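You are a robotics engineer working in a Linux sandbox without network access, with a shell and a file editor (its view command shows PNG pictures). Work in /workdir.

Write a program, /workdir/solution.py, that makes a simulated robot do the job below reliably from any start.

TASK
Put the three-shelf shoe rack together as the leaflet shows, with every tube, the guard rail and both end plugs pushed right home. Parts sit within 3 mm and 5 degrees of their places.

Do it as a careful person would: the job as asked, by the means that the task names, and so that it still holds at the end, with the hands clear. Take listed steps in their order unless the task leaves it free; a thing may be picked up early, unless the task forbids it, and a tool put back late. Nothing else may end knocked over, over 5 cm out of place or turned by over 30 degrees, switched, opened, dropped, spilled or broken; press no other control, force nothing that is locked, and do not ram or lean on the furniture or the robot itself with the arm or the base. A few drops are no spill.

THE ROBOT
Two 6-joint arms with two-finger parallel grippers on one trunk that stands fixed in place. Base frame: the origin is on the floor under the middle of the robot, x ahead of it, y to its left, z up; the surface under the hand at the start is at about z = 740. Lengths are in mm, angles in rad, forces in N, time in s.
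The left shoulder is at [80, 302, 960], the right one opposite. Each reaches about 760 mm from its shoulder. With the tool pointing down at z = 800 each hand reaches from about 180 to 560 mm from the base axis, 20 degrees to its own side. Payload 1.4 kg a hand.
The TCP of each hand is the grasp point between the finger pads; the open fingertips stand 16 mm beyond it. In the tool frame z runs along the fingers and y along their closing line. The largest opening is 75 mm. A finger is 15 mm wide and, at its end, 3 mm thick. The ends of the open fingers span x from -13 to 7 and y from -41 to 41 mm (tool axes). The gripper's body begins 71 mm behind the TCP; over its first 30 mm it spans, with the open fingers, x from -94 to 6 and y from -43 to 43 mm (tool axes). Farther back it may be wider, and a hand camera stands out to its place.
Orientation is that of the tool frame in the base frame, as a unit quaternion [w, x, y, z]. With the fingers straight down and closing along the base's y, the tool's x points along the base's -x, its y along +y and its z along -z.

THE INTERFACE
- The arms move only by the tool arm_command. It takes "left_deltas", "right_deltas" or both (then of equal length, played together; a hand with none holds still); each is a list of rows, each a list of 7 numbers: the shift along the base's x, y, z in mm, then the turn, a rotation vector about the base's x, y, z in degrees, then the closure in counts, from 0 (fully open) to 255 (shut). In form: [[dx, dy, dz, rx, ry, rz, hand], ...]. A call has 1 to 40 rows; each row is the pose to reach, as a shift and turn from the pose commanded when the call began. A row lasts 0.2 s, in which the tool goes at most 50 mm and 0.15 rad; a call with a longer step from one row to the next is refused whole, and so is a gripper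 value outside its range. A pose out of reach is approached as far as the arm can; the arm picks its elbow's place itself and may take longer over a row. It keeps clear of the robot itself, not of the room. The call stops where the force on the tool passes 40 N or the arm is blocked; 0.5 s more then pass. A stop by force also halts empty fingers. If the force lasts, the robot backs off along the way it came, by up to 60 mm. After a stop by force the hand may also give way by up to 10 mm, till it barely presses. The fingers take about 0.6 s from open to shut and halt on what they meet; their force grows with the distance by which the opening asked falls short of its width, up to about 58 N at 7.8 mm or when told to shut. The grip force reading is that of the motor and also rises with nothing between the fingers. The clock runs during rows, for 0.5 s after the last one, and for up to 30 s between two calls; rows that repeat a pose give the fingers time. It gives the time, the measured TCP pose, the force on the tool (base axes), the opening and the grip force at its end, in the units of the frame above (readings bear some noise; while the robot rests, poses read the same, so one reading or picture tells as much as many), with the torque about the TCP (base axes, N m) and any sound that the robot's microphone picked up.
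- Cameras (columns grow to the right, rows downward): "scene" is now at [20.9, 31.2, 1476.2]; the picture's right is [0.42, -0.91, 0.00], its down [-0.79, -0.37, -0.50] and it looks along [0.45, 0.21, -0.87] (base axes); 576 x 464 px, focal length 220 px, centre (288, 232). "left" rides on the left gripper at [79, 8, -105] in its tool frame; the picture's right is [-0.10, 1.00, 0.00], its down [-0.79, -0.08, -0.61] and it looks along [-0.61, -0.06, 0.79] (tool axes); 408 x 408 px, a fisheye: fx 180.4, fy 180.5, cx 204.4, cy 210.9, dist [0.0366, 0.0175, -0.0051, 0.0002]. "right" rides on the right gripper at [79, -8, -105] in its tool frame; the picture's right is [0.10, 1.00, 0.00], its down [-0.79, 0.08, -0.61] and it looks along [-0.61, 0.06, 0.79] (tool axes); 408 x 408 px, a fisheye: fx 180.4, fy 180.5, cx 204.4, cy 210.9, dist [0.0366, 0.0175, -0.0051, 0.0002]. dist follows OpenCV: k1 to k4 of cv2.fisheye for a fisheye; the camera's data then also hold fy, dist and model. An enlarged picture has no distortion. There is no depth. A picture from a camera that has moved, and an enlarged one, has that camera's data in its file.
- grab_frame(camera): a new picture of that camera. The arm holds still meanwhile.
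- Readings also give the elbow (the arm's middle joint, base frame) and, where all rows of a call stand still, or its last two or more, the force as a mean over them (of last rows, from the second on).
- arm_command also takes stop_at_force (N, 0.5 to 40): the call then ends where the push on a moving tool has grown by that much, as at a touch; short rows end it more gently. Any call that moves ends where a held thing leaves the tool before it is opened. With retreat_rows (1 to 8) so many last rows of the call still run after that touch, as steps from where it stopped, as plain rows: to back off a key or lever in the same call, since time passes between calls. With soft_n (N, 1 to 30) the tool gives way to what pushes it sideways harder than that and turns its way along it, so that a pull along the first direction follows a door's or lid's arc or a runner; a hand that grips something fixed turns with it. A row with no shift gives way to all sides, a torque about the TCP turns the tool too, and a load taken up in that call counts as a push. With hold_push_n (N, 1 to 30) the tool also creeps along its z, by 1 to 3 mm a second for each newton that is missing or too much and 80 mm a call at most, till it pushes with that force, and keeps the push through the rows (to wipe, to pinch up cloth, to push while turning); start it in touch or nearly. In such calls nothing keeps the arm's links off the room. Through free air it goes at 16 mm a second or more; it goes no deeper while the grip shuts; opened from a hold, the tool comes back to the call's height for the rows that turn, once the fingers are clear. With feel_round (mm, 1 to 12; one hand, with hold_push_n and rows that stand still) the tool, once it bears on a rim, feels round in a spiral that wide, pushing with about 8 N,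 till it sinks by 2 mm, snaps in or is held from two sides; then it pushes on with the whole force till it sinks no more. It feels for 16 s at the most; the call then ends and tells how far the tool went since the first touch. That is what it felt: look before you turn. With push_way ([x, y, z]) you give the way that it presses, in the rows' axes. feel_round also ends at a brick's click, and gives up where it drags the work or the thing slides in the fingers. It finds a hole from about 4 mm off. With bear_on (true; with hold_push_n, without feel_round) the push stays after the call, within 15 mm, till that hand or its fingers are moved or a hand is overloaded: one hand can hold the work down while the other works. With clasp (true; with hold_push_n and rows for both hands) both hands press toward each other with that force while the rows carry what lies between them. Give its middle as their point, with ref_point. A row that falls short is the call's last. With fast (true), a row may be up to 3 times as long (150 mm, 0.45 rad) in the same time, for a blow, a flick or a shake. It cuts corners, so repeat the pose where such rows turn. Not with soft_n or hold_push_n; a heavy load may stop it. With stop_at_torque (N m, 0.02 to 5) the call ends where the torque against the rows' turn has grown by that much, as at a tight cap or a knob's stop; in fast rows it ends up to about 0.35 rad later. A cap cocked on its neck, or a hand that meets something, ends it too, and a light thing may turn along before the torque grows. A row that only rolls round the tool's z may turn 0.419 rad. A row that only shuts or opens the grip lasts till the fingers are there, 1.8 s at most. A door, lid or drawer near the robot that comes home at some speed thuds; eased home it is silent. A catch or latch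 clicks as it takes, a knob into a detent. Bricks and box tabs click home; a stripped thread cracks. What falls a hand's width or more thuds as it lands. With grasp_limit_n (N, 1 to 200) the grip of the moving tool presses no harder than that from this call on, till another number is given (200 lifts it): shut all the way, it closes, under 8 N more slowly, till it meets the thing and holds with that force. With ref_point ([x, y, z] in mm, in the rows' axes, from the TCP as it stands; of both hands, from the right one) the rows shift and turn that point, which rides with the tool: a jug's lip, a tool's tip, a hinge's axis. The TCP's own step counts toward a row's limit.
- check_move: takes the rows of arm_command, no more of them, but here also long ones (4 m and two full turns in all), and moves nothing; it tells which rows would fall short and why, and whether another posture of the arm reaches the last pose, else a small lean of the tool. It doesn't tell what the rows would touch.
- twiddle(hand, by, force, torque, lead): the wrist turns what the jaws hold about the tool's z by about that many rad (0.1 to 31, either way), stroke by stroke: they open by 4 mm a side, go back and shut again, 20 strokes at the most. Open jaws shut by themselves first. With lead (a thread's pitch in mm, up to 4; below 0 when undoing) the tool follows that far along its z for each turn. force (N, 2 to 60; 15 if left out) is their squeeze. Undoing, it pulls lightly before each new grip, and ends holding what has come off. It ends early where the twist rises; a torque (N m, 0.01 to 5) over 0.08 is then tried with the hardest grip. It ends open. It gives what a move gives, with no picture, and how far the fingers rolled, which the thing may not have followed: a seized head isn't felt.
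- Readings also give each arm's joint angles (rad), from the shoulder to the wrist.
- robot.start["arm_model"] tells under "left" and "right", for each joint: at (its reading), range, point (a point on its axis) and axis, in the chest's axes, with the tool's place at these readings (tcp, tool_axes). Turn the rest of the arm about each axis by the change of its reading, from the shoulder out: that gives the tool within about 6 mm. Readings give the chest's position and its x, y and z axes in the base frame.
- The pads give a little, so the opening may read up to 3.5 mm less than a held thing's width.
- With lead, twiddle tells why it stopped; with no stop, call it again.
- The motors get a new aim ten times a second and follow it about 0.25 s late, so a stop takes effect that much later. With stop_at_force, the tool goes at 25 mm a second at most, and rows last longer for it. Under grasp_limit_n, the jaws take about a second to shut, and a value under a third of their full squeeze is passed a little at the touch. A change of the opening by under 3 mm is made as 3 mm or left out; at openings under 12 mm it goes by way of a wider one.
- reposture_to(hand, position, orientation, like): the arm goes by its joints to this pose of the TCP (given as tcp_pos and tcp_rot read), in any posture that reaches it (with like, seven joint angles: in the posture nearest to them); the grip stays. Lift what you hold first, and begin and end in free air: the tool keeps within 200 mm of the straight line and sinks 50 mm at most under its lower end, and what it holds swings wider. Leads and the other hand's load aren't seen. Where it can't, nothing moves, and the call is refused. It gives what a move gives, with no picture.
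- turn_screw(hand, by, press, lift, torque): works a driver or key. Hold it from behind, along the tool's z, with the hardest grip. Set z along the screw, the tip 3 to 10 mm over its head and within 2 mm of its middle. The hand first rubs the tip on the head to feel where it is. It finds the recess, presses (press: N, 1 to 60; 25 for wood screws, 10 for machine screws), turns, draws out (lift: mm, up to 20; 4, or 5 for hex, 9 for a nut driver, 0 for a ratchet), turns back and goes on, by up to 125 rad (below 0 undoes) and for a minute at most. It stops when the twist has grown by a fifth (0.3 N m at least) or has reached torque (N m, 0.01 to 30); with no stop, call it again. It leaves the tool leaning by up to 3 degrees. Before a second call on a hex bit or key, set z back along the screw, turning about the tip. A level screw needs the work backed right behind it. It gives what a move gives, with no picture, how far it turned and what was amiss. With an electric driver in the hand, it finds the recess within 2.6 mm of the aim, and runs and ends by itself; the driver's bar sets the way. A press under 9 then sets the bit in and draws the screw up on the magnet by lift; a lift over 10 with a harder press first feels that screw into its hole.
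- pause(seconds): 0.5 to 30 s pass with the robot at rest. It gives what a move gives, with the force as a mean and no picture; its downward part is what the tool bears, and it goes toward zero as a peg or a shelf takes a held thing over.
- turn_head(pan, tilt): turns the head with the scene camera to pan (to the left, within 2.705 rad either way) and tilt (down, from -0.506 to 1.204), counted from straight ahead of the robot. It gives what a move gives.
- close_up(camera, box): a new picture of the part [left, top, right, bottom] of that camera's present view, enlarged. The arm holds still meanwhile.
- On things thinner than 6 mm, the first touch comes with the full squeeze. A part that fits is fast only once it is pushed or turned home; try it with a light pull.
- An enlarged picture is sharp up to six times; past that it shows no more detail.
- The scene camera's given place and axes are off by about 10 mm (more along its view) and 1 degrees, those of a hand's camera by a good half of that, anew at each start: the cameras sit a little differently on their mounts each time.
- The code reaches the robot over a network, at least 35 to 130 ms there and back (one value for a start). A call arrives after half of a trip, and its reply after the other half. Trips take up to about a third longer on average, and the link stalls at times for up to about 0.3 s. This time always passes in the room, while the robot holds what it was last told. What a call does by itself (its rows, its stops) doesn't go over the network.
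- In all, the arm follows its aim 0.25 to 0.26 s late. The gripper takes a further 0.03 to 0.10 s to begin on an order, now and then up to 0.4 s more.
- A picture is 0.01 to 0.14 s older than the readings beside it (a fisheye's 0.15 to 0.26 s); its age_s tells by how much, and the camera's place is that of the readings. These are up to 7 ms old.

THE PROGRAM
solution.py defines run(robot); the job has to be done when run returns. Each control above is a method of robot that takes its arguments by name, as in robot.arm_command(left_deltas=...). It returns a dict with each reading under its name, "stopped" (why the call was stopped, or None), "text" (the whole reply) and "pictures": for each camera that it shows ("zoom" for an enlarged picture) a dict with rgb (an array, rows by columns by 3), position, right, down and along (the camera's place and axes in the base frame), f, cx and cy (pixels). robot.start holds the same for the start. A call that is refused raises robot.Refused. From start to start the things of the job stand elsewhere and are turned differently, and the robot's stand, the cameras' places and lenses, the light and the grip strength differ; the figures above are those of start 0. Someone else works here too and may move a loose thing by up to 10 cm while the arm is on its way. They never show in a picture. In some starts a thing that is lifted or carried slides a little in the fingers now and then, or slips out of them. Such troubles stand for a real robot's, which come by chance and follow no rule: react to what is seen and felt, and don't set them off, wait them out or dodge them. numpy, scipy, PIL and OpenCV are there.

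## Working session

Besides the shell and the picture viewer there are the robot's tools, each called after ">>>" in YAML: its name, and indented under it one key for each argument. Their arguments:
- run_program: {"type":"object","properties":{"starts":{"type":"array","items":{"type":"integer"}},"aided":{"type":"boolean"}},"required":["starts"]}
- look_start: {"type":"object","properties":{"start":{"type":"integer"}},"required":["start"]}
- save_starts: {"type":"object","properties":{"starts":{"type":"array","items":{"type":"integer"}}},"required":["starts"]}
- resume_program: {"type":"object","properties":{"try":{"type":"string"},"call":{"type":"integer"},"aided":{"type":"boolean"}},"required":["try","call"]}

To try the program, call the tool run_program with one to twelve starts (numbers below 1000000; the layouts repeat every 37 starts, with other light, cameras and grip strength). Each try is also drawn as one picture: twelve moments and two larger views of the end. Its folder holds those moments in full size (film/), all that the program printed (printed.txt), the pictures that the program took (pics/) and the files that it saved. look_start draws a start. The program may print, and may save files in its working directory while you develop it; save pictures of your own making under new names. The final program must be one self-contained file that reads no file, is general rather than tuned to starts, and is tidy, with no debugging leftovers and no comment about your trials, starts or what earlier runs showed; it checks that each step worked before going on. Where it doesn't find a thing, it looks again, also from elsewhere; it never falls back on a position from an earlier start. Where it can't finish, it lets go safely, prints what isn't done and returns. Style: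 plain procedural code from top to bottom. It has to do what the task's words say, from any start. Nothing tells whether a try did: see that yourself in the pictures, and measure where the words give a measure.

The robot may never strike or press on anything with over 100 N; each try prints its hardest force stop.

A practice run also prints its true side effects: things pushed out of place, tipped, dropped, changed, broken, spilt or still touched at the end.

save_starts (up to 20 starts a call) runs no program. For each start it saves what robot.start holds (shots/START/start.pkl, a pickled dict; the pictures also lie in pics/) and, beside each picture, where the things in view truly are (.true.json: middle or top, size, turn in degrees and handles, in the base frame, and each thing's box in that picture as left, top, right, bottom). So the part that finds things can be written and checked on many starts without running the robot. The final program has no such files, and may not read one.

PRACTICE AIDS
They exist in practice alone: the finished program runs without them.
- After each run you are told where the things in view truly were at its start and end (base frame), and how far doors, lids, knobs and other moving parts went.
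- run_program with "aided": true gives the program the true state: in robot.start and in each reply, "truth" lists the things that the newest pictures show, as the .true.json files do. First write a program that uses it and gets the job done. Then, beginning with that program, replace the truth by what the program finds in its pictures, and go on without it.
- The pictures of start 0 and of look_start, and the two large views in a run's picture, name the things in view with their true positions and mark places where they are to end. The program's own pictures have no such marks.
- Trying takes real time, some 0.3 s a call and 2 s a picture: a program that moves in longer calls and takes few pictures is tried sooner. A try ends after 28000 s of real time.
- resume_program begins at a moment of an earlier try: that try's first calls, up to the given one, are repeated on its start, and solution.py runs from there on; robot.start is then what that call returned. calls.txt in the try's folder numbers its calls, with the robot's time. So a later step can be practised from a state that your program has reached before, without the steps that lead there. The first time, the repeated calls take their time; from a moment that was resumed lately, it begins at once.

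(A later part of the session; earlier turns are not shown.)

```bash
cd /workdir; sed -n 800,1160p src/steps.py; cat src/dev.py
```

```text
        if not S['left']['held']:
            take_shelf(hover, seat)
        travel('left', tool_for('left', hover), 22)
        lower_shelf(level)
        let_go('left', 28)
        S['rack'].append(seat)
        map_things()
        draw_away('left', 35 * UP - 20 * where('left')[:3, 2], 12)
    seat_shelf(level)


# ---------------------------------------------------------------- the guard rail

RAIL_LOAD = 0.6, np.array([0, 0, -10.0]), np.array([[x, 0, 0, 8.0] for x in range(-200, 201, 20)]
                                                   + [[end * HALF_LENGTH, 0, z, 8] for end in (-1, 1) for z in range(-70, 0, 15)])
RAIL_TIPS = np.array([[-HALF_LENGTH, 0, -RAIL_HEIGHT], [HALF_LENGTH, 0, -RAIL_HEIGHT]])


def see_rail(belief, lowest, skip):
    """Work the rail's bar, and its legs down to `lowest` under it, into a belief. Gives the picture of each leg that was seen."""
    pictures = [None, None]
    for n in (1, 0):
        tip, top = RAIL_TIPS[n], RAIL_TIPS[n] * [1, 1, 0]
        picture = close_view('scene', put(belief['T'], [top, tip - 15 * UP, 0.5 * top]), 25)
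        see_sides(belief, picture, 0.45 * top, 0.85 * top, TUBE_RADIUS, skip)
        if see_sides(belief, picture, top - 30 * UP, top - (lowest - 2) * UP, TUBE_RADIUS, skip):
            pictures[n] = picture
            if lowest == RAIL_HEIGHT:
                see_end(belief, picture, tip, -UP, TUBE_RADIUS, skip, plain=True)
    return pictures


def see_held_rail(hand, lowest=RAIL_HEIGHT):
    belief = held_belief(hand, 2.5, 1.5)
    T = belief['T']  # DEV
    pictures = see_rail(belief, lowest, named('rack'))
    told('held rail', belief, T, *RAIL_TIPS)  # DEV
    seen_held(hand, belief['T'])
    return pictures


def far_sockets():
    return np.array([socket(2, end_sockets(2, end)[1]) for end in ends_from_right(2)])


def rail_seat(mouths):
    return flat(*mouths.mean(0) + (RAIL_HEIGHT - SOCKET_DEPTH) * UP, np.arctan2(*(mouths[1] - mouths[0])[1::-1]))


def insert_rail():
    mouths, taken = far_sockets(), S['left']['held']
    for _ in range(4):
        for _ in range(5):
            S['left']['held'] = taken
            for mouth, picture in zip(mouths, see_held_rail('left')):
                seen, score = find_ring(picture, picture['from'], mouth, 5, *SOCKET_MOUTH[:3]) if picture else (mouth, 0)
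                note('  mouth', seen - mouth, score)  # DEV
                mouth[:] = seen if score > SOCKET_MOUTH[3] else mouth
            seat = rail_seat(mouths)
            above = shift(z=SOCKET_DEPTH + 8) @ seat
            misses = put(held_at('left'), RAIL_TIPS) - put(above, RAIL_TIPS)
            note('rail misses', misses.ravel())  # DEV
            if np.abs(misses[:, :2]).max() < 1.5 and np.abs(misses[:, 2]).max() < 3.5:
                break
            line('left', tool_for('left', above), min(8, 0.5 + np.abs(misses).max() / 3))
        line('left', tool_for('left', shift(z=4) @ seat), 2.5, touch=True)
        depths = (mouths - put(held_at('left'), RAIL_TIPS))[:, 2]
        note('rail half', (put(held_at('left'), RAIL_TIPS) - mouths).ravel())  # DEV
        if depths.min() > 3:
            line('left', tool_for('left', shift(z=-8) @ seat), 4, touch=True)
            press('left', -5 * UP, hold=2)
            note('rail down', (put(held_at('left'), RAIL_TIPS) - mouths).ravel())  # DEV
            return
        line('left', tool_for('left', shift(z=6) @ above), 5)
    raise Failed('the rail does not go into its sockets')


def see_standing_rail():
    """Bring the pose of the rail on the board up to date. Says how far it has moved."""
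    old = S['rail']
    belief = dict(T=old, cov=spread([12, 3, 1], [1.5, 0.1, 1]))
    seen = see_rail(belief, RAIL_HEIGHT - 20, ['rail'])
    told('rail stands', belief, old)  # DEV
    if not any(seen):
        raise Failed('the rail is not to be seen')
    S['rail'] = belief['T']
    map_things()
    return np.linalg.norm(S['rail'][:3, 3] - old[:3, 3])


def take_rail(hover, seat):
    """Lift the rail with the right hand and pass it to the left one, which takes the middle of its bar."""
    if S['rail'] is None:
        raise Failed('the rail is not to be found')
    see_standing_rail()
    T = S['rail']
    grips = [(abs(pitch - 10) / 300 + beyond / 100, tool(np.zeros(3), -90, pitch, 90) @ shift(z=-beyond)) for pitch in (0, 5, 10, 15) for beyond in (0, 5)]
    taking, worth = easiest(grips, lambda G, least: ease('left', [hover @ G, seat @ G], 26, least=least))
    picks = [(along / 600 + abs(pitch - 60) / 300, tool([-along, 0, 0], 0, pitch)) for along in range(110, 171, 15) for pitch in range(40, 91, 10)]
    giving, w2 = easiest(picks, lambda G, least: ease('right', [T @ G, shift(z=100) @ T @ G], 26, skip=['rail'], least=least))
    note('rail grips', twist(taking), worth, giving[:3, 3], np.degrees(np.arcsin(-giving[2, 2])), w2)  # DEV
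    approach = taking @ shift(z=-45)
    meeting = meeting_place('right', giving, taking, RAIL_LOAD, 26, approach)
    grip('right', T, T @ giving, shift(z=40) @ T @ giving, 26, TUBE_WIDTH, lambda: see_standing_rail() < 5)
    S['rail'] = None
    take_up('right', T, RAIL_LOAD)
    line('right', tool_for('right', shift(z=35) @ T), 8)
    rise('right', 70, 20)
    hand_over('right', meeting, taking, 26, approach, TUBE_WIDTH, see_held_rail, rigid(turn([np.pi / 2, 0, 0]), 16 * UP))


def see_guard():
    """Pose of the rail on the rack, and whether both its legs are right down in their sockets."""
    seat = rail_seat(far_sockets())
    belief = dict(T=seat, cov=spread([1, 0.5, 5], [1, 1.5, 0.1]))
    seen = see_rail(belief, RAIL_HEIGHT - SOCKET_DEPTH - 3, list(S['boxes']))
    told('guard', belief, seat, *RAIL_TIPS)  # DEV
    return belief['T'], all(seen) and np.abs(put(belief['T'], RAIL_TIPS) - put(seat, RAIL_TIPS))[:, 2].max() < 2.5


def place_rail():
    see_rack()
    lift = shift(z=SOCKET_DEPTH + 16)
    if not S['left']['held']:
        take_rail(lift @ rail_seat(far_sockets()), rail_seat(far_sockets()))
    for _ in range(3):
        G = inv(S['left']['held']['pose'])
        travel('left', lift @ rail_seat(far_sockets()) @ G, 25)
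        insert_rail()
        line('left', shift(z=0.5) @ where('left'), 5, touch=True)
        let_go('left', 26)
        S['guard'] = rail_seat(far_sockets())
        map_things()
        back_off('left')
        park('left')
        see_rack()
        T, down = see_guard()
        if down:
            return
        note('MISHAP rail is not down')  # DEV
        grip('left', T, T @ G, T @ G @ shift(z=-45), 26, TUBE_WIDTH, lambda: True)
        S['guard'] = None
        take_up('left', T, RAIL_LOAD)
        line('left', lift @ T @ G, 5)
    raise Failed('the rail does not go right down')


# ---------------------------------------------------------------- the plugs

PLUG_LOAD = 0.05, np.zeros(3), np.array([[0, 0, -8, 8.0], [0, 0, -20, 5]])
PLUG_TIP = np.array([0, 0, -PLUG_LENGTH])
PLUG_STEM = PLUG_LENGTH - PLUG_HEAD
PLUG_WIDTH = (12.5, 15.6)


def plug_seating(mouth, pitch, least=-9.0):
    """Best tool pose that seats a plug, held at this pitch, in the socket at `mouth`, and its worth."""
    out, view = bearing('left', mouth), np.degrees(np.arctan2(*(mouth - S['scene'][:3, 3])[1::-1]))
    places = [(abs(yaw) / 300 + max(0, 30 - abs(out + yaw - view)) / 100, corner_at(mouth + 2 * UP, out + yaw, pitch)) for yaw in range(-48, 49, 12)]
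    return easiest(places, lambda G, least: ease('left', [G, shift(z=PLUG_STEM + 14) @ G], 28, skip=named('rack'), least=least), least)


def plan_plug(T, mouth):
    """Tool pose that grips the plug at T by its head, so that it can be seated at `mouth`."""
    plans = {}

    def rate(pitch, least):
        picks = [(abs(yaw) / 400, corner_at(T[:3, 3] - (PLUG_HEAD - 2) * UP, bearing('left', T[:3, 3]) + yaw, pitch)) for yaw in range(-75, 76, 15)]
        plans[pitch], picking = easiest(picks, lambda G, least: ease('left', [G, shift(z=30) @ G], 28, skip=['board'], least=least), least)
        place, placing = plug_seating(mouth, pitch, least)
        return -9 if plans[pitch] is None or place is None else min(picking, placing)

    pitch, worth = easiest([(abs(pitch - 48) / 300, pitch) for pitch in range(33, 76, 3)], rate, -0.3)
    if pitch is None:
        raise Failed('no plug can be brought to a socket')
    note('plan plug', pitch, worth)  # DEV
    return plans[pitch]


def see_standing_plug(T):
    belief = dict(T=T, cov=spread([2.5, 2.5, 0.01], 0.01))
    seen = see_plug(belief, close_view('scene', [T[:3, 3]], 25), list(S['boxes']))
    told('plug', belief, T)  # DEV
    return belief['T'] if seen else T


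def plug_is_there(T):
    """Check a standing plug with the hand's camera, and let the arm learn from it."""
    picture = close_view('left', put(T, [[0, 0, 0], PLUG_TIP]), 16)
    belief = dict(T=T, cov=spread(2.7, 0.01))
    there = see_plug(belief, picture, ['board'])
    if there:
        learn_point('left', picture, put(T, -PLUG_HEAD * UP), put(belief['T'], -PLUG_HEAD * UP))
    told('there', belief, T)  # DEV
    return there


def see_plug_over(mouth):
    """Measure the held plug against a socket, with the hand's camera and the scene camera."""
    top = held_at('left')[:3, 3]
    near, far = close_view('left', [mouth - 3 * UP, top], 14), close_view('scene', [mouth, top], 16)
    sight_mouth('left', near, mouth, SOCKET_MOUTH)
    belief = held_belief('left', [1.5, 1, 2], [0.5, 3, 0.5])
    T = belief['T']  # DEV
    see_plug_tip(belief, near)
    see_end(belief, near, -PLUG_HEAD * UP, -UP, PLUG_RADIUS, named('rack'))
    add_arm_doubt(belief, 'left')
    see_plug_tip(belief, far)
    told('held plug', belief, T, PLUG_TIP)  # DEV
    seen_held('left', belief['T'])
    held_truth('plug', [0, 0, -12.5])  # DEV


def insert_plug(mouth):
    for offset in ((0, 0), (0, 0), (2, 0), (-2, 0), (0, 2), (0, -2)):
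        see_plug_over(mouth)
        tip = put(S['left']['held']['pose'], PLUG_TIP)
        at_mouth = shift(*mouth + [*offset, 0] - put(where('left'), tip)) @ where('left')
        line('left', shift(z=7) @ at_mouth, 5)
        e = settle('left', shift(z=5) @ at_mouth, tip)
        line('left', shift(z=-PLUG_STEM - 4) @ at_mouth, 3, touch=True)
        way = put(where('left'), tip) - mouth
        note('insert', e, way)  # DEV
        if way[2] < -4 and np.hypot(*way[:2]) < 5.5:
            return
        line('left', shift(z=14 - way[2]) @ where('left'), 6)
        line('left', shift(z=14) @ at_mouth, 6)
    raise Failed('a plug does not go into its socket')


def take_plug(mouth):
    if not S['plugs']:
        raise Failed('a plug is not to be found')
    n = int(np.argmin([misses_at(T) for T in S['plugs']]))
    T = see_standing_plug(S['plugs'][n])
    G = plan_plug(T, mouth)
    grip('left', T, G, shift(z=30) @ G, 28, PLUG_WIDTH, lambda: plug_is_there(T))
    del S['plugs'][n]
    take_up('left', T, PLUG_LOAD)
    line('left', shift(z=30) @ where('left'), 8)


def plug_height(mouth):
    """How far the plug in a socket is above its seat, or None if none shows there."""
    T = shift(*mouth + PLUG_HEAD * UP)
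    picture = close_view('scene', [mouth, T[:3, 3]], 22)
    belief = dict(T=T, cov=spread([0.7, 0.7, 4], 0.01))
    seen = see_plug(belief, picture, list(S['boxes']))
    head, sleeve = sample(picture, put(picture['from'], mouth + np.multiply.outer([[3, 5, 7, 9], [-14, -18, -22, -26]], UP)))[0].max(2)
    note('  dark', head, sleeve)  # DEV
    told('cap', belief, T)  # DEV
    return belief['T'][2, 3] - T[2, 3] if seen and np.median(head) < 0.6 * np.median(sleeve) else None


def place_plug(end):
    k = end_sockets(2, end)[0]
    if not S['left']['held']:
        take_plug(socket(2, k))
    place, _ = plug_seating(socket(2, k), np.degrees(np.arcsin(-S['left']['held']['pose'][2, 2])))
    travel('left', shift(z=PLUG_STEM + 14) @ place)
    insert_plug(socket(2, k))
    line('left', shift(z=0.5) @ where('left'), 5, touch=True)
    let_go('left', 28)
    line('left', shift(z=25) @ place, 8)
    height = 0
    for force in (10, 15, 22):
        press_on(socket(2, k) + (PLUG_HEAD + height) * UP, force)
        park('left')
        see_rack()
        height = plug_height(socket(2, k))
        if height is None:
            break
        if height < 2:
            return S['caps'].append(end)
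    raise Failed('a plug does not sit in its socket')


def place_plugs():
    S['plugs'] = find_plugs(board_pictures(), S['board'], 2 - len(S['caps']) - in_hand(PLUG_LOAD))
    for end in ends_from_right(2):
        if end not in S['caps']:
            place_plug(end)


# ---------------------------------------------------------------- the whole job

def clear_hands():
    """Take both hands out of the way, opening an empty one that is close to something."""
    for hand in ('right', 'left'):
        arm = S[hand]
        if hand == 'right' and arm['held']:
            put_down(hand)
        if not arm['held'] and clearance(hand, arm['q'], arm['gap']) < 25 or not arm['held'] and arm['closure'] == 255:
            fingers(hand, 30)
            back_off(hand, 50)
        park(hand)


def find_loose_shelves():
    """Look for the shelves that are neither in the rack nor in a hand."""
    count = 3 - len(S['rack']) - in_hand(SHELF_LOAD)
    if count:
        guesses = [T for T in search_print(whole_view('scene'), RIM_Z) if off_rack(T[:3, 3])]
        found = [see_shelf_on(T, RIM_Z, rough=True) for T in guesses[:count]]
        S['loose'] = sorted((levelled(T) for T in found if T is not None), key=lambda T: -T[1, 3])


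def take_stock():
    """After a mishap, look anew where everything is."""
    clear_hands()
    see_rack()
    level = len(S['rack']) - 1
    find_loose_shelves()
    if level < 2:
        count_posts(level)
        look_at_board()
    elif S['guard'] is None and not in_hand(RAIL_LOAD):
        S['rail'] = find_bar(board_pictures(), (S['board'][0] - 100, S['board'][1] + 10), np.mean(S['board'][2:]) - 13)
    map_things()


def carry_out(step, *arguments):
    """Work at a step of the leaflet, taking stock after every mishap."""
    for attempt in range(6):
        try:
            if attempt:
                take_stock()
            return step(*arguments)
        except Failed as mishap:
            note('MISHAP', mishap)  # DEV
            last = mishap
    raise last


def run(robot):
    S.update(robot=robot, lenses=robot.start['pictures'], boxes={})
    for hand in ('left', 'right'):
        start_arm(hand)
    steps = [('the base shelf', bring_base_near),
             ('the lower tubes', place_tubes, 0), ('the lower panels', place_panels, 0), ('the middle shelf', place_shelf, 1),
             ('the upper tubes', place_tubes, 1), ('the upper panels', place_panels, 1), ('the top shelf', place_shelf, 2),
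             ('the guard rail', place_rail), ('the end plugs', place_plugs)]
    try:
        get_ready()
        check('ready')  # DEV
        while steps:
            carry_out(*steps[0][1:])
            check(steps[0][0].split(' ', 1)[1].replace(' ', '_'))  # DEV
            del steps[0]
        print('The rack is put together.')
    except Failed as mishap:
        print(f"Stopped, as {mishap}. Not done: {', '.join(step[0] for step in steps)}.")
    for hand in ('left', 'right'):
        try:
            if S[hand]['held']:
                put_down(hand)
            park(hand)
        except Failed as mishap:
            print(f'The {hand} hand stays where it is, as {mishap}.')

# ---------------------------------------------------------------- DEV
import pickle, time, traceback, copy as _copy
np.set_printoptions(precision=2, suppress=True, linewidth=200)
DEV = dict(n=0, log=[], t=0.0, trace=[], truth={}, sees=[], marks=[], last='')
PLAIN = ('t', '_tcp_pos', '_tcp_rot', '_contact_force', '_torque', '_finger_gap', '_grip_force', '_joint angles', '_elbow', 'chest position', 'chest axes', 'head pan, tilt', 'truth')
def note(*a):
    DEV['trace'].append(f"[{DEV['n']} {DEV['t']:.0f}s] " + ' '.join(f'{v:.2f}' if isinstance(v, (float, np.floating)) else str(v) for v in a))
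def record(name, arguments, reply):
    DEV['n'] += 1; DEV['t'] = reply.get('t', DEV['t']); DEV['reply'] = reply
    e = dict(n=DEV['n'], name=name, args={k: v for k, v in arguments.items() if 'deltas' not in k})
    if reply.get('pictures'):
        p = list(reply['pictures'].values())[0]
        e['pic'] = {k: v for k, v in p.items() if k != 'rgb'}; e['pic']['eye'] = arguments.get('camera')
        try: e['C'] = eye(arguments['camera']); e['tool'] = {h: where(h) for h in ('left', 'right')}
        except Exception: pass
    if reply.get('truth'):
        e['truth'] = reply['truth']; DEV['truth'] = reply['truth']
    if 'left_tcp_pos' in reply:
        e['rows'] = {k: v[-1] for k, v in arguments.items() if 'deltas' in k}; e['cmd0'] = {h: S[h]['command'] for h in ('left', 'right') if h in S}
        e['r'] = {k: v for k, v in reply.items() if k not in ('pictures', 'text', 'truth')}
        ex = [l for l in reply['text'].split('\n') if l.split(':')[0].replace('left', '').replace('right', '') not in PLAIN and 'joints allow' not in l and 'mean force' not in l and 'stops so far' not in l]
        if ex or reply['stopped']: note('  !', name, reply['stopped'], ex)
    DEV['log'].append(e)
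def state(tag, h='left'):
    r = DEV['reply']
    note(tag, h, where(h)[:3, 3], 'lag', chain(h, S[h]['q'])[0][:3, 3] - S[h]['command'][:3, 3], 'F', np.array(r.get(h + '_mean force', S[h]['force'])), 'T', r.get(h + '_torque'), 'gap', S[h]['gap'], 'pitch', np.degrees(np.arcsin(-where(h)[2, 2])))
def truth(name, near=None):
    T = DEV['truth']; T = T['things'] if isinstance(T, dict) else T
    T = [t for t in T if name in t['name']]
    if near is not None: T = sorted(T, key=lambda t: np.linalg.norm(np.subtract(t['centre'][:len(near)], near)))[:1]
    return T
def tr(name, near):
    for t in truth(name, near): note('   TRUE', t['name'], t['centre'], 'yaw', t['yaw'], 'tilt', t['tilt'], t['foot_top_z'])
def dump(tag='state'):
    pickle.dump(({k: v for k, v in S.items() if k != 'robot'}, DEV['n']), open(tag + '.pkl', 'wb'))
def restore(robot, path):
    s, n = pickle.load(open(path, 'rb')); S.update(s); S['robot'] = robot; DEV['n'] = n
    for h in ('left', 'right'): S[h]['lengths'] = arm_lengths(S[h])
    if 'pictures' not in robot.start or 'arm_model' not in robot.start or len(robot.start['pictures']) < 3:
        robot.start['pictures'] = S['lenses']
def finish():
    open('trace.txt', 'w').write('\n'.join(DEV['trace']) + '\n'); pickle.dump(DEV['log'], open('log.pkl', 'wb'))
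    try: dump('end')
    except Exception: pass
def run(robot):
    DEV['truth'] = robot.start.get('truth') or {}
    try: main(robot)
    except Exception:
        note(traceback.format_exc()); print(traceback.format_exc()[-600:])
    finally: finish()
def true_frame():
    """table-from-true, from the three shelves"""
    A = np.array([T[:2, 3] for T in S['rack'] + S['loose']]); B = np.array([truth('shelf', a)[0]['centre'][:2] for a in A])
    a, b = (A - A.mean(0)) @ [1, 1j], (B - B.mean(0)) @ [1, 1j]
    R = turn([0, 0, np.angle((a * b.conj()).sum())])
    S['true'] = rigid(R, np.r_[A.mean(0), 0] - R @ np.r_[B.mean(0), 0])
    note('true frame', twist(S['true']), put(S['true'], np.c_[B, B[:, 0] * 0])[:, :2] - A)
def true_at(name, near):
    near = put(inv(S['true']), np.r_[near, 0][:3])[:len(near)]
    t = (truth(name, near) + [dict(name='none', centre=[0, 0, 0], yaw=0, tilt=0, foot_top_z=0)])[0]
    return put(S['true'], t['centre']), t
def trt(name, near):
    p, t = true_at(name, near); note('   TRUE', t['name'], p, 'yaw', t['yaw'] + np.degrees(yaw_of(S['true'])), 'tilt', t['tilt'], t['foot_top_z'])
def knobs():
    return eval(open('/workdir/tmp/knobs.txt').read())
def told(tag, belief, T, *points):
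    points = points or [np.zeros(3)]
    note(tag, '|'.join(DEV['sees']), 'turn', np.degrees(twist(inv(T) @ belief['T'])[3:]), *[f"moved {put(belief['T'], p) - put(T, p)} sd {np.sqrt(np.diag(point_doubt(belief, p))).round(1)}" for p in points])
    DEV['sees'] = []
    if DEV['log']: DEV['log'][-1].setdefault('told', []).append((tag, belief['T'], T))
def held_truth(name, centre):
    if DEV['truth'] and 'true' in S:
        T = held_at('left'); p, t = true_at(name, put(T, centre))
        note('   TRUE held', name, p - put(T, centre), 'tilt', t['tilt'], 'believed', np.degrees(np.arccos(min(1, T[2, 2]))))
def check(tag):
    if DEV['truth'] and tag == 'ready': true_frame()
    dump(tag); note('CHECK', tag, 'at call', DEV['n'], 'real', round(time.time() - DEV['t0']))
def go_on(robot, path, first):
    restore(robot, path)
    steps = [('base_shelf', bring_base_near), ('lower_tubes', place_tubes, 0), ('lower_panels', place_panels, 0), ('middle_shelf', place_shelf, 1),
             ('upper_tubes', place_tubes, 1), ('upper_panels', place_panels, 1), ('top_shelf', place_shelf, 2), ('guard_rail', place_rail), ('end_plugs', place_plugs)]
    for s in steps[first] if isinstance(first, slice) else steps[first:]:
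        carry_out(*s[1:]); check(s[0])
DEV['t0'] = time.time()
```

```bash
cd /workdir; cat src/see.py src/shelves.py
```

```text
# ---------------------------------------------------------------- cameras

def camera_pose(picture):
    axes = np.c_[picture['right'], picture['down'], picture['along']]
    return rigid(Rotation.from_matrix(axes).as_matrix(), picture['position'])


def eye(name):
    """Camera-from-table transform, as well as it is known now."""
    return inv(S['scene'] if name == 'scene' else camera_of(name))


def pixels(picture, v):
    """Where points in the camera's frame show in a picture."""
    v = np.asarray(v, float)
    if picture.get('model') == 'fisheye':
        r = np.hypot(v[..., 0], v[..., 1]) + 1e-9
        angle = np.arctan2(r, v[..., 2])
        scale = angle * np.polyval([*picture['dist'][::-1], 1], np.minimum(angle, 1.6) ** 2) / r
    else:
        scale = 1 / np.maximum(v[..., 2], 1e-3)
    return np.stack([picture['f'] * scale * v[..., 0] + picture['cx'],
                     picture.get('fy', picture['f']) * scale * v[..., 1] + picture['cy']], -1)


def rays(picture, u):
    x = (u[..., 0] - picture['cx']) / picture['f']
    y = (u[..., 1] - picture['cy']) / picture.get('fy', picture['f'])
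    r = np.hypot(x, y) + 1e-9
    if picture.get('model') == 'fisheye':
        t = np.linspace(0, 1.6, 400)
        angle = np.interp(r, t * np.polyval([*picture['dist'][::-1], 1], t ** 2), t)
    else:
        angle = np.arctan(r)
    return np.stack([x / r * np.sin(angle), y / r * np.sin(angle), np.cos(angle)], -1)


def on_plane(picture, T, u):
    """Where pixels meet the xy plane of T (camera-from-plane), in T's coordinates."""
    X = inv(T)
    d = rays(picture, u) @ X[:3, :3].T
    t = -X[2, 3] / np.where(np.abs(d[..., 2]) < 1e-9, 1e-9, d[..., 2])
    return X[:3, 3] + d * np.where(t > 0, t, 1e6)[..., None]


def sample(picture, v):
    """Colours at a 2-D array of points in the camera's frame, and which are in view."""
    u = np.clip(pixels(picture, v) - 0.5, -1e4, 1e4).astype(np.float32)
    height, width = picture['rgb'].shape[:2]
    inside = (u[..., 0] > 1) & (u[..., 0] < width - 2) & (u[..., 1] > 1) & (u[..., 1] < height - 2)
    colours = cv2.remap(picture['rgb'].astype(np.float32), u[..., 0], u[..., 1], cv2.INTER_CUBIC,
                        borderMode=cv2.BORDER_REPLICATE)
    return colours.clip(0, 255), inside


def grid(x0, x1, y0, y1, spacing, z=0.0):
    x, y = np.meshgrid(np.arange(x0, x1 + 1e-6, spacing), np.arange(y0, y1 + 1e-6, spacing))
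    return np.stack([x, y, np.full_like(x, z)], -1)


def whole_view(name):
    picture = call('grab_frame', camera=name)['pictures'][name]
    picture['from'] = eye(name) if 'scene' in S else None
    return picture


def close_view(name, points, margin=8.0):
    """Enlarged picture round some points of the table frame, or None if they are out of view."""
    lens = S['lenses'][name]
    size = np.array(lens['rgb'].shape[1::-1])
    v = put(eye(name), np.reshape(points, (-1, 3)))
    v = v[v[:, 2] > 0.42 * np.linalg.norm(v, axis=1)]
    u = pixels(lens, v)
    u = u[(u > 0).all(1) & (u < size).all(1)]
    if not len(u):
        return None
    pad = margin * lens['f'] / (v[:, 2] if name == 'scene' else np.linalg.norm(v, axis=1)).min()
    middle, half = (u.min(0) + u.max(0)) / 2, np.maximum(np.ptp(u, axis=0) / 2 + pad, 14)
    border = 0 if name == 'scene' else 7
    low, high = np.maximum(middle - half, border), np.minimum(middle + half, size - border)
    picture = call('close_up', camera=name, box=[int(round(b)) for b in (*low, *high)])['pictures']['zoom']
    picture['eye'], picture['from'] = name, eye(name)
    return picture


def peak(score):
    """Sub-pixel place of the best score, and that score; -1 if it lies on the border."""
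    j, i = np.unravel_index(np.argmax(score), score.shape)
    if not (0 < j < score.shape[0] - 1 and 0 < i < score.shape[1] - 1):
        return np.array([i, j], float), -1.0
    w = score[j - 1:j + 2, i - 1:i + 2].astype(float)
    slope = np.array([w[1, 2] - w[1, 0], w[2, 1] - w[0, 1]]) / 2
    mixed = (w[2, 2] + w[0, 0] - w[0, 2] - w[2, 0]) / 4
    bend = np.array([[w[1, 2] + w[1, 0] - 2 * w[1, 1], mixed], [mixed, w[2, 1] + w[0, 1] - 2 * w[1, 1]]])
    return np.array([i, j]) + np.clip(-np.linalg.solve(bend - 1e-9 * np.eye(2), slope), -1, 1), score[j, i]


def ring_scores(picture, T, centre, reach, radius, wall, spacing, outer, arc=1.0):
    """How well a rim round a dark bore fits at every place near `centre` in the xy plane of T."""
    k = int(round(reach / spacing))
    n = k + int((radius + wall) / spacing) + 2
    colours, inside = sample(picture, put(T, grid(-n, n, -n, n, 1) * spacing + centre))
    light = np.log(colours.max(2) + 15)

    def at(r, angle):
        M = np.float32([[1, 0, n - k + r * np.cos(angle) / spacing], [0, 1, n - k + r * np.sin(angle) / spacing]])
        return cv2.warpAffine(light, M, (2 * k + 1, 2 * k + 1), flags=cv2.INTER_LINEAR | cv2.WARP_INVERSE_MAP)
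    score = 0
    for angle in (np.arange(24) - 11.5) * arc * np.pi / 12:
        rim = at(radius, angle)
        score = score + np.tanh((rim - at(radius - wall, angle)) / 0.25)
        score = score + outer * np.tanh((rim - at(radius + wall, angle)) / 0.25)
    return score / 24 / (1 + outer) * inside[n - k:n + k + 1, n - k:n + k + 1]


def find_ring(picture, T, centre, reach, radius=6.8, wall=1.9, outer=0.6, arc=1.0):
    centre = np.array(centre, float)
    for reach, spacing in ((reach, 0.5), (1.5, 0.25)):
        scores, k = ring_scores(picture, T, centre, reach, radius, wall, spacing, outer, arc), round(reach / spacing)
        tops = np.argwhere((scores == cv2.dilate(scores, np.ones((3, 3), np.uint8)))[1:-1, 1:-1]) + 1
        if not len(tops):
            return centre, -1.0
        j, i = max(tops, key=lambda u: scores[tuple(u)] - 0.12 * ((u - k) ** 2).sum() / k ** 2)
        u, score = peak(scores[j - 1:j + 2, i - 1:i + 2])
        centre[:2] += (u - 1 + [i, j] - k) * spacing
    return centre, score


# ---------------------------------------------------------------- prints

def learn_print(pictures, T, half_x, half_y, spacing=0.6):
    """Flat copy of a printed face (table-from-face T), from pictures that show it."""
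    total, weight = 0, 1e-6
    for picture in pictures:
        colours, inside = sample(picture, put(eye(picture['eye']) @ T, grid(-half_x, half_x, -half_y, half_y, spacing)))
        share = np.minimum(cv2.distanceTransform(inside.astype(np.uint8), cv2.DIST_L2, 3), 40)[..., None]
        total, weight = total + colours * share, weight + share
    return dict(rgb=(total / weight).astype(np.float32), half=np.array([half_x, half_y]), spacing=spacing)


def detail(image, size):
    image = np.sqrt(image.astype(np.float32).clip(0))
    return cv2.GaussianBlur(image, (0, 0), 0.8) - cv2.GaussianBlur(image, (0, 0), size)


def match_print(picture, T, copy, reach, half=11, shrink=1):
    """Points of a print (camera-from-face T) and the pixels where they are truly seen."""
    height, width = np.array(picture['rgb'].shape[:2]) // shrink
    image = cv2.resize(picture['rgb'][:height * shrink, :width * shrink], (width, height), interpolation=cv2.INTER_AREA)
    fine = (grid(0, 2 * width - 1, 0, 2 * height - 1, 1)[..., :2] + 0.5) * shrink / 2
    place = on_plane(picture, T, fine)[..., :2]
    inside = (np.abs(place) < copy['half']).all(2)
    nothing = np.zeros((0, 3)), np.zeros((0, 2))
    if inside.sum() < 2000:
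        return nothing
    place = ((place + copy['half']) / copy['spacing']).clip(-1e4, 1e4).astype(np.float32)
    footprint = np.median(np.minimum(*[np.linalg.norm(np.gradient(place, axis=a), axis=2)[inside] for a in (0, 1)]))
    source = cv2.GaussianBlur(copy['rgb'], (0, 0), max(0.3, 0.5 * footprint))
    model = cv2.remap(source, place[..., 0], place[..., 1], cv2.INTER_LINEAR, borderMode=cv2.BORDER_REPLICATE)
    model = detail(cv2.resize(model, (width, height), interpolation=cv2.INTER_AREA), 0.6 * half)
    image = cv2.copyMakeBorder(detail(image, 0.6 * half), reach, reach, reach, reach, cv2.BORDER_CONSTANT)
    usable = cv2.erode(inside[::2, ::2].astype(np.uint8), np.ones((2 * half + 1,) * 2, np.uint8), borderValue=0)
    stride = max(2 * half // 3, int(np.sqrt(usable.sum() / 120)))
    expected, seen = [], []
    for j, i in np.argwhere(usable[::stride, ::stride]) * stride:
        patch = model[j - half:j + half + 1, i - half:i + half + 1]
        weak, strong = np.linalg.eigvalsh(np.cov(np.diff(patch, axis=1)[1:].ravel(), np.diff(patch, axis=0)[:, 1:].ravel()))
        if weak < max(0.004, 0.06 * strong):
            continue
        window = image[j - half:j + half + 1 + 2 * reach, i - half:i + half + 1 + 2 * reach]
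        u, score = peak(cv2.matchTemplate(window, patch, cv2.TM_CCOEFF_NORMED))
        if score > 0.62:
            expected.append([i, j])
            seen.append(u - reach + [i, j])
    if not seen:
        return nothing
    return on_plane(picture, T, (np.array(expected) + 0.5) * shrink), (np.array(seen) + 0.5) * shrink


def agreeing(picture, T, points, seen, within):
    """The matches that are displaced alike, so that stray ones are left out."""
    if len(points) < 4:
        return points[:0], seen[:0]
    moved = seen - pixels(picture, put(T, points))
    apart = np.linalg.norm(seen[:, None] - seen, axis=2)
    alike = np.linalg.norm(moved[:, None] - moved, axis=2) < within + 0.07 * apart
    keep = alike[alike.sum(1).argmax()]
    return points[keep], seen[keep]


def fit(misses, prior, tolerance):
    """Small pose change that brings the misses (pixels) to zero, its information, and the misses left."""
    weight = np.linalg.cholesky(np.linalg.inv(prior)).T
    x = np.zeros(6)
    scales = np.array([0.1, 0.1, 0.1, 3e-4, 3e-4, 3e-4])
    for wide in (8, 4, 2, 1, 1, 1):
        r = misses(x)
        J = np.array([misses(x + d) - r for d in np.diag(scales)]).T / scales
        w = 1 / (tolerance ** 2 + (r / wide) ** 2)
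        information = J.T @ (J * w[:, None])
        x = x - np.linalg.solve(information + weight.T @ weight, J.T @ (w * r) + weight.T @ weight @ x)
    return x, information, misses(x)


def spread(mm, degrees):
    return np.diag(np.r_[np.broadcast_to(mm, 3), np.radians(np.broadcast_to(degrees, 3))] ** 2)


def face_points(T, copy):
    return put(T, grid(-copy['half'][0], copy['half'][0], -copy['half'][1], copy['half'][1], 15).reshape(-1, 3))


def track_print(pictures, T, copy, prior, rough=False):
    """Pose of a printed face near T, and the number of patches that bear it out."""
    count = 0
    for reach, shrink, tolerance in ((14, 3, 2.0), (6, 2, 1.0), (3, 1, 0.35))[0 if rough else 1:]:
        found = []
        for picture in pictures:
            C = eye(picture['eye'])
            points, seen = match_print(picture, C @ T, copy, reach, 11 if shrink == 1 else 8, shrink)
            found.append((picture, C, *agreeing(picture, C @ T, points, seen, 2.5 * shrink)))
        if sum(len(f[2]) for f in found) < 6:
            count = 0
            continue
        x, _, left = fit(lambda x: np.concatenate([(pixels(p, put(C @ T @ nudge(x), points)) - seen).ravel()
                                                   for p, C, points, seen in found]), prior, tolerance)
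        T = T @ nudge(x)
        count = int((np.linalg.norm(left.reshape(-1, 2), axis=1) < 2 * tolerance).sum())
    return T, count


def learn_point(hand, picture, point, seen):
    """Teach the arm that its camera shows a known point of the table frame where it had placed `seen`."""
    C, pixel = picture['from'], pixels(picture, put(picture['from'], seen))
    x, information, _ = fit(lambda x: pixels(picture, put(inv(nudge(x)) @ C, point)) - pixel, spread(30, 0.01), 0.25 * picture['f'] / put(C, point)[2])
    learn_arm(hand, inv(C) @ nudge(x), np.linalg.inv(information + np.linalg.inv(spread(100, 30))))
    picture['from'] = eye(hand)


def locate_hand(hand, faces, rough=False):
    """Find the hand's camera against shelf prints at known places and teach that to the arm."""
    copy, C = S['print'], eye(hand)
    H = camera_slopes(hand)
    prior = 4 * H @ S[hand]['cov'] @ H.T + spread(1.0, 0.15)
    start = C

    def improve(pairs, reach, shrink, tolerance):
        found = []
        for picture, T in pairs:
            points, seen = match_print(picture, C @ T, copy, reach, 11 if reach < 5 else 8, shrink)
            points, seen = agreeing(picture, C @ T, points, seen, 2.5 * shrink)
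            found.append((picture, put(T, points), seen))
        if sum(len(f[1]) for f in found) < 8:
            return C, None, 0
        x, information, left = fit(lambda x: np.concatenate([(pixels(p, put(inv(nudge(x)) @ start, points)) - seen).ravel()
                                                             for p, points, seen in found]), prior, tolerance)
        good = int((np.linalg.norm(left.reshape(-1, 2), axis=1) < 2 * tolerance).sum())
        return inv(nudge(x)) @ start, information, good

    if rough:
        picture = whole_view(hand)
        for reach, tolerance in ((24, 2.0), (6, 0.7)):
            C, _, good = improve([(picture, T) for T in faces], reach, 1, tolerance)
    pairs = []
    for T in faces:
        points = face_points(T, copy)
        v = put(C, points)
        points = points[v[:, 2] > 0.58 * np.linalg.norm(v, axis=1)]
        if len(points) > 40 and len(pairs) < 2:
            pairs.append((close_view(hand, points, 0), T))
    pairs = [pair for pair in pairs if pair[0] is not None]
    C, _, good = improve(pairs, 7, 2, 1.0)
    C, information, good = improve(pairs, 3, 1, 0.35)
    note('locate', hand, len(pairs), good, twist(start @ inv(C)) * [1, 1, 1, 57.3, 57.3, 57.3])  # DEV
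    if good < 15:
        return False
    learn_arm(hand, inv(C), np.linalg.inv(information * 12 / good + np.linalg.inv(spread(30, 5))) + spread(0.1, 0.015))
    return True


# ---------------------------------------------------------------- the shelves
# A shelf's frame lies in the plane of its socket rims, with x along its length.

RIM_Z = 778.0
HALF_LENGTH, HALF_WIDTH = 211.4, 114.1
SOCKETS = np.array([[a * HALF_LENGTH, b * HALF_WIDTH, 0.0] for a in (-1, 1) for b in (-1, 1)])
PRINT_FACE = shift(z=-5.1)
PRINT_HALF = (180.0, 95.0)


def table_map(picture, z, spacing):
    """The table as seen from above at height z; rows run along y, columns along x."""
    points = grid(60, 1000, -450, 1050, spacing, z)
    return sample(picture, put(eye('scene'), points))[0], points


def clear_shelf_guess(picture):
    """Rough pose of the shelf whose blue print shows best as a whole."""
    colours, points = table_map(picture, RIM_Z - 5, 3.0)
    r, g, b = np.moveaxis(colours + 5, 2, 0)
    printed = ((b > 1.45 * r) | (r > 1.9 * g) | (g > 2.2 * b)) & (colours.max(2) > 50)
    printed = cv2.morphologyEx(printed.astype(np.uint8), cv2.MORPH_CLOSE, np.ones((9, 9), np.uint8))
    guesses = []
    for outline in cv2.findContours(printed, cv2.RETR_EXTERNAL, cv2.CHAIN_APPROX_SIMPLE)[0]:
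        (i, j), sides, angle = cv2.minAreaRect(outline)
        yaw = np.radians(angle + 90 * (sides[1] > sides[0]))
        miss = np.abs(3.0 * np.sort(sides) - [206, 370]).sum()
        guesses.append((miss, flat(*(points[0, 0, :2] + 3.0 * np.array([i, j])), RIM_Z, (yaw + np.pi / 2) % np.pi - np.pi / 2)))
    return [T for miss, T in sorted(guesses, key=lambda guess: guess[0]) if miss < 70]


def shelf_by_sockets(T):
    """Exact pose of a shelf from its four socket rims, and the pictures used."""
    C, found, pictures = eye('scene'), [], []
    for end in (SOCKETS[:2], SOCKETS[2:]):
        picture = close_view('scene', put(T, np.r_[end, end * [-0.1, 1, 1]]), 25)
        pictures.append(picture)
        for socket in end:
            centre, score = find_ring(picture, C @ T, socket, 24)
            if score < 0.68:
                return None, pictures
            found.append((picture, socket, pixels(picture, put(C @ T, centre))))
    x, _, left = fit(lambda x: np.concatenate([pixels(p, put(C @ T @ nudge(x), socket)) - seen for p, socket, seen in found]),
                     spread(30, 3), 0.3)
    return (T @ nudge(x) if np.abs(left).max() < 1.0 else None), pictures


def search_print(picture, z, near=None, reach=160.0):
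    """Rough poses of flat shelves at rim height z, best first, from a scene picture."""
    spacing = 4.0
    colours, points = table_map(picture, z - 5, spacing / 2)
    image = detail(cv2.resize(colours, None, fx=0.5, fy=0.5, interpolation=cv2.INTER_AREA), 8)
    copy = S['print']
    small = cv2.GaussianBlur(copy['rgb'], (0, 0), 3)
    found = []
    for yaw in np.radians(np.arange(0, 360, 5)):
        if near is not None and np.cos(yaw - yaw_of(near)) < 0.6:
            continue
        local = put(inv(flat(0, 0, 0, yaw)), grid(-204, 204, -204, 204, spacing))[..., :2]
        mask = (np.abs(local) < copy['half'] - 4).all(2).astype(np.float32)
        u = ((local + copy['half']) / copy['spacing']).astype(np.float32)
        model = detail(cv2.remap(small, u[..., 0], u[..., 1], cv2.INTER_LINEAR, borderMode=cv2.BORDER_REFLECT), 8) * mask[..., None]
        energy = cv2.matchTemplate((image ** 2).sum(2), mask, cv2.TM_CCORR).clip(0)
        size = (model ** 2).sum()
        score = cv2.matchTemplate(image, model, cv2.TM_CCORR) / np.sqrt(size * (energy + 0.1 * size))
        for _ in range(3):
            j, i = np.unravel_index(score.argmax(), score.shape)
            centre = points[0, 0, :2] + 205 + spacing * np.array([i, j])
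            if near is None or np.linalg.norm(centre - near[:2, 3]) < reach:
                found.append((score[j, i], flat(*centre, z, yaw)))
            score[max(j - 40, 0):j + 40, max(i - 40, 0):i + 40] = -1
    best = []
    for score, T in sorted(found, key=lambda f: -f[0]):
        if score > 0.3 and all(np.linalg.norm(T[:2, 3] - B[:2, 3]) > 200 for B in best):
            note('search', round(score, 2), T[:2, 3], np.degrees(yaw_of(T)))  # DEV
            best.append(T)
    return best


def see_shelf(T, prior, rough=False):
    """Pose of a shelf near T from the scene camera, or None."""
    picture = close_view('scene', face_points(T @ PRINT_FACE, S['print']), 20 if rough else 5)
    if picture is None:
        return None
    face, count = track_print([picture], T @ PRINT_FACE, S['print'], prior, rough)
    note('see_shelf', count, twist(face @ inv(PRINT_FACE)) * [1, 1, 1, 57.3, 57.3, 57.3])  # DEV
    return face @ inv(PRINT_FACE) if count >= 14 else None


def levelled(T):
    return flat(*T[:2, 3], T[2, 3], yaw_of(T))


def survey_shelves():
    """Learn the print from a shelf in clear view, find all three, and level the table frame on them."""
    picture = whole_view('scene')
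    for guess in clear_shelf_guess(picture):
        first, pictures = shelf_by_sockets(guess)
        if first is not None:
            break
    else:
        return None
    S['print'] = learn_print(pictures, first @ PRINT_FACE, *PRINT_HALF)
    shelves = [see_shelf(T, spread(25, 3), True) for T in search_print(picture, first[2, 3])[:3]]
    if len(shelves) < 3 or any(T is None for T in shelves):
        return None
    corners = np.vstack([put(T, SOCKETS * 0.7) for T in shelves])
    normal = np.linalg.svd(corners - corners.mean(0))[2][2]
    level = about(S['scene'][:3, 3], np.cross(normal * np.sign(normal[2]), UP))
    level = shift(z=RIM_Z - put(level, corners)[:, 2].mean()) @ level
    S['scene'] = level @ S['scene']
    note('level', put(level, corners)[:, 2] - RIM_Z)  # DEV
    return sorted((see_shelf_on(levelled(level @ T), RIM_Z) for T in shelves), key=lambda T: T[1, 3])


def see_shelf_on(T, z, rough=False):
    """Pose of a shelf that is known to lie level with its rims at height z."""
    return see_shelf(flat(*T[:2, 3], z, yaw_of(T)), spread([20, 20, 0.01], [0.001, 0.001, 4]), rough)
```

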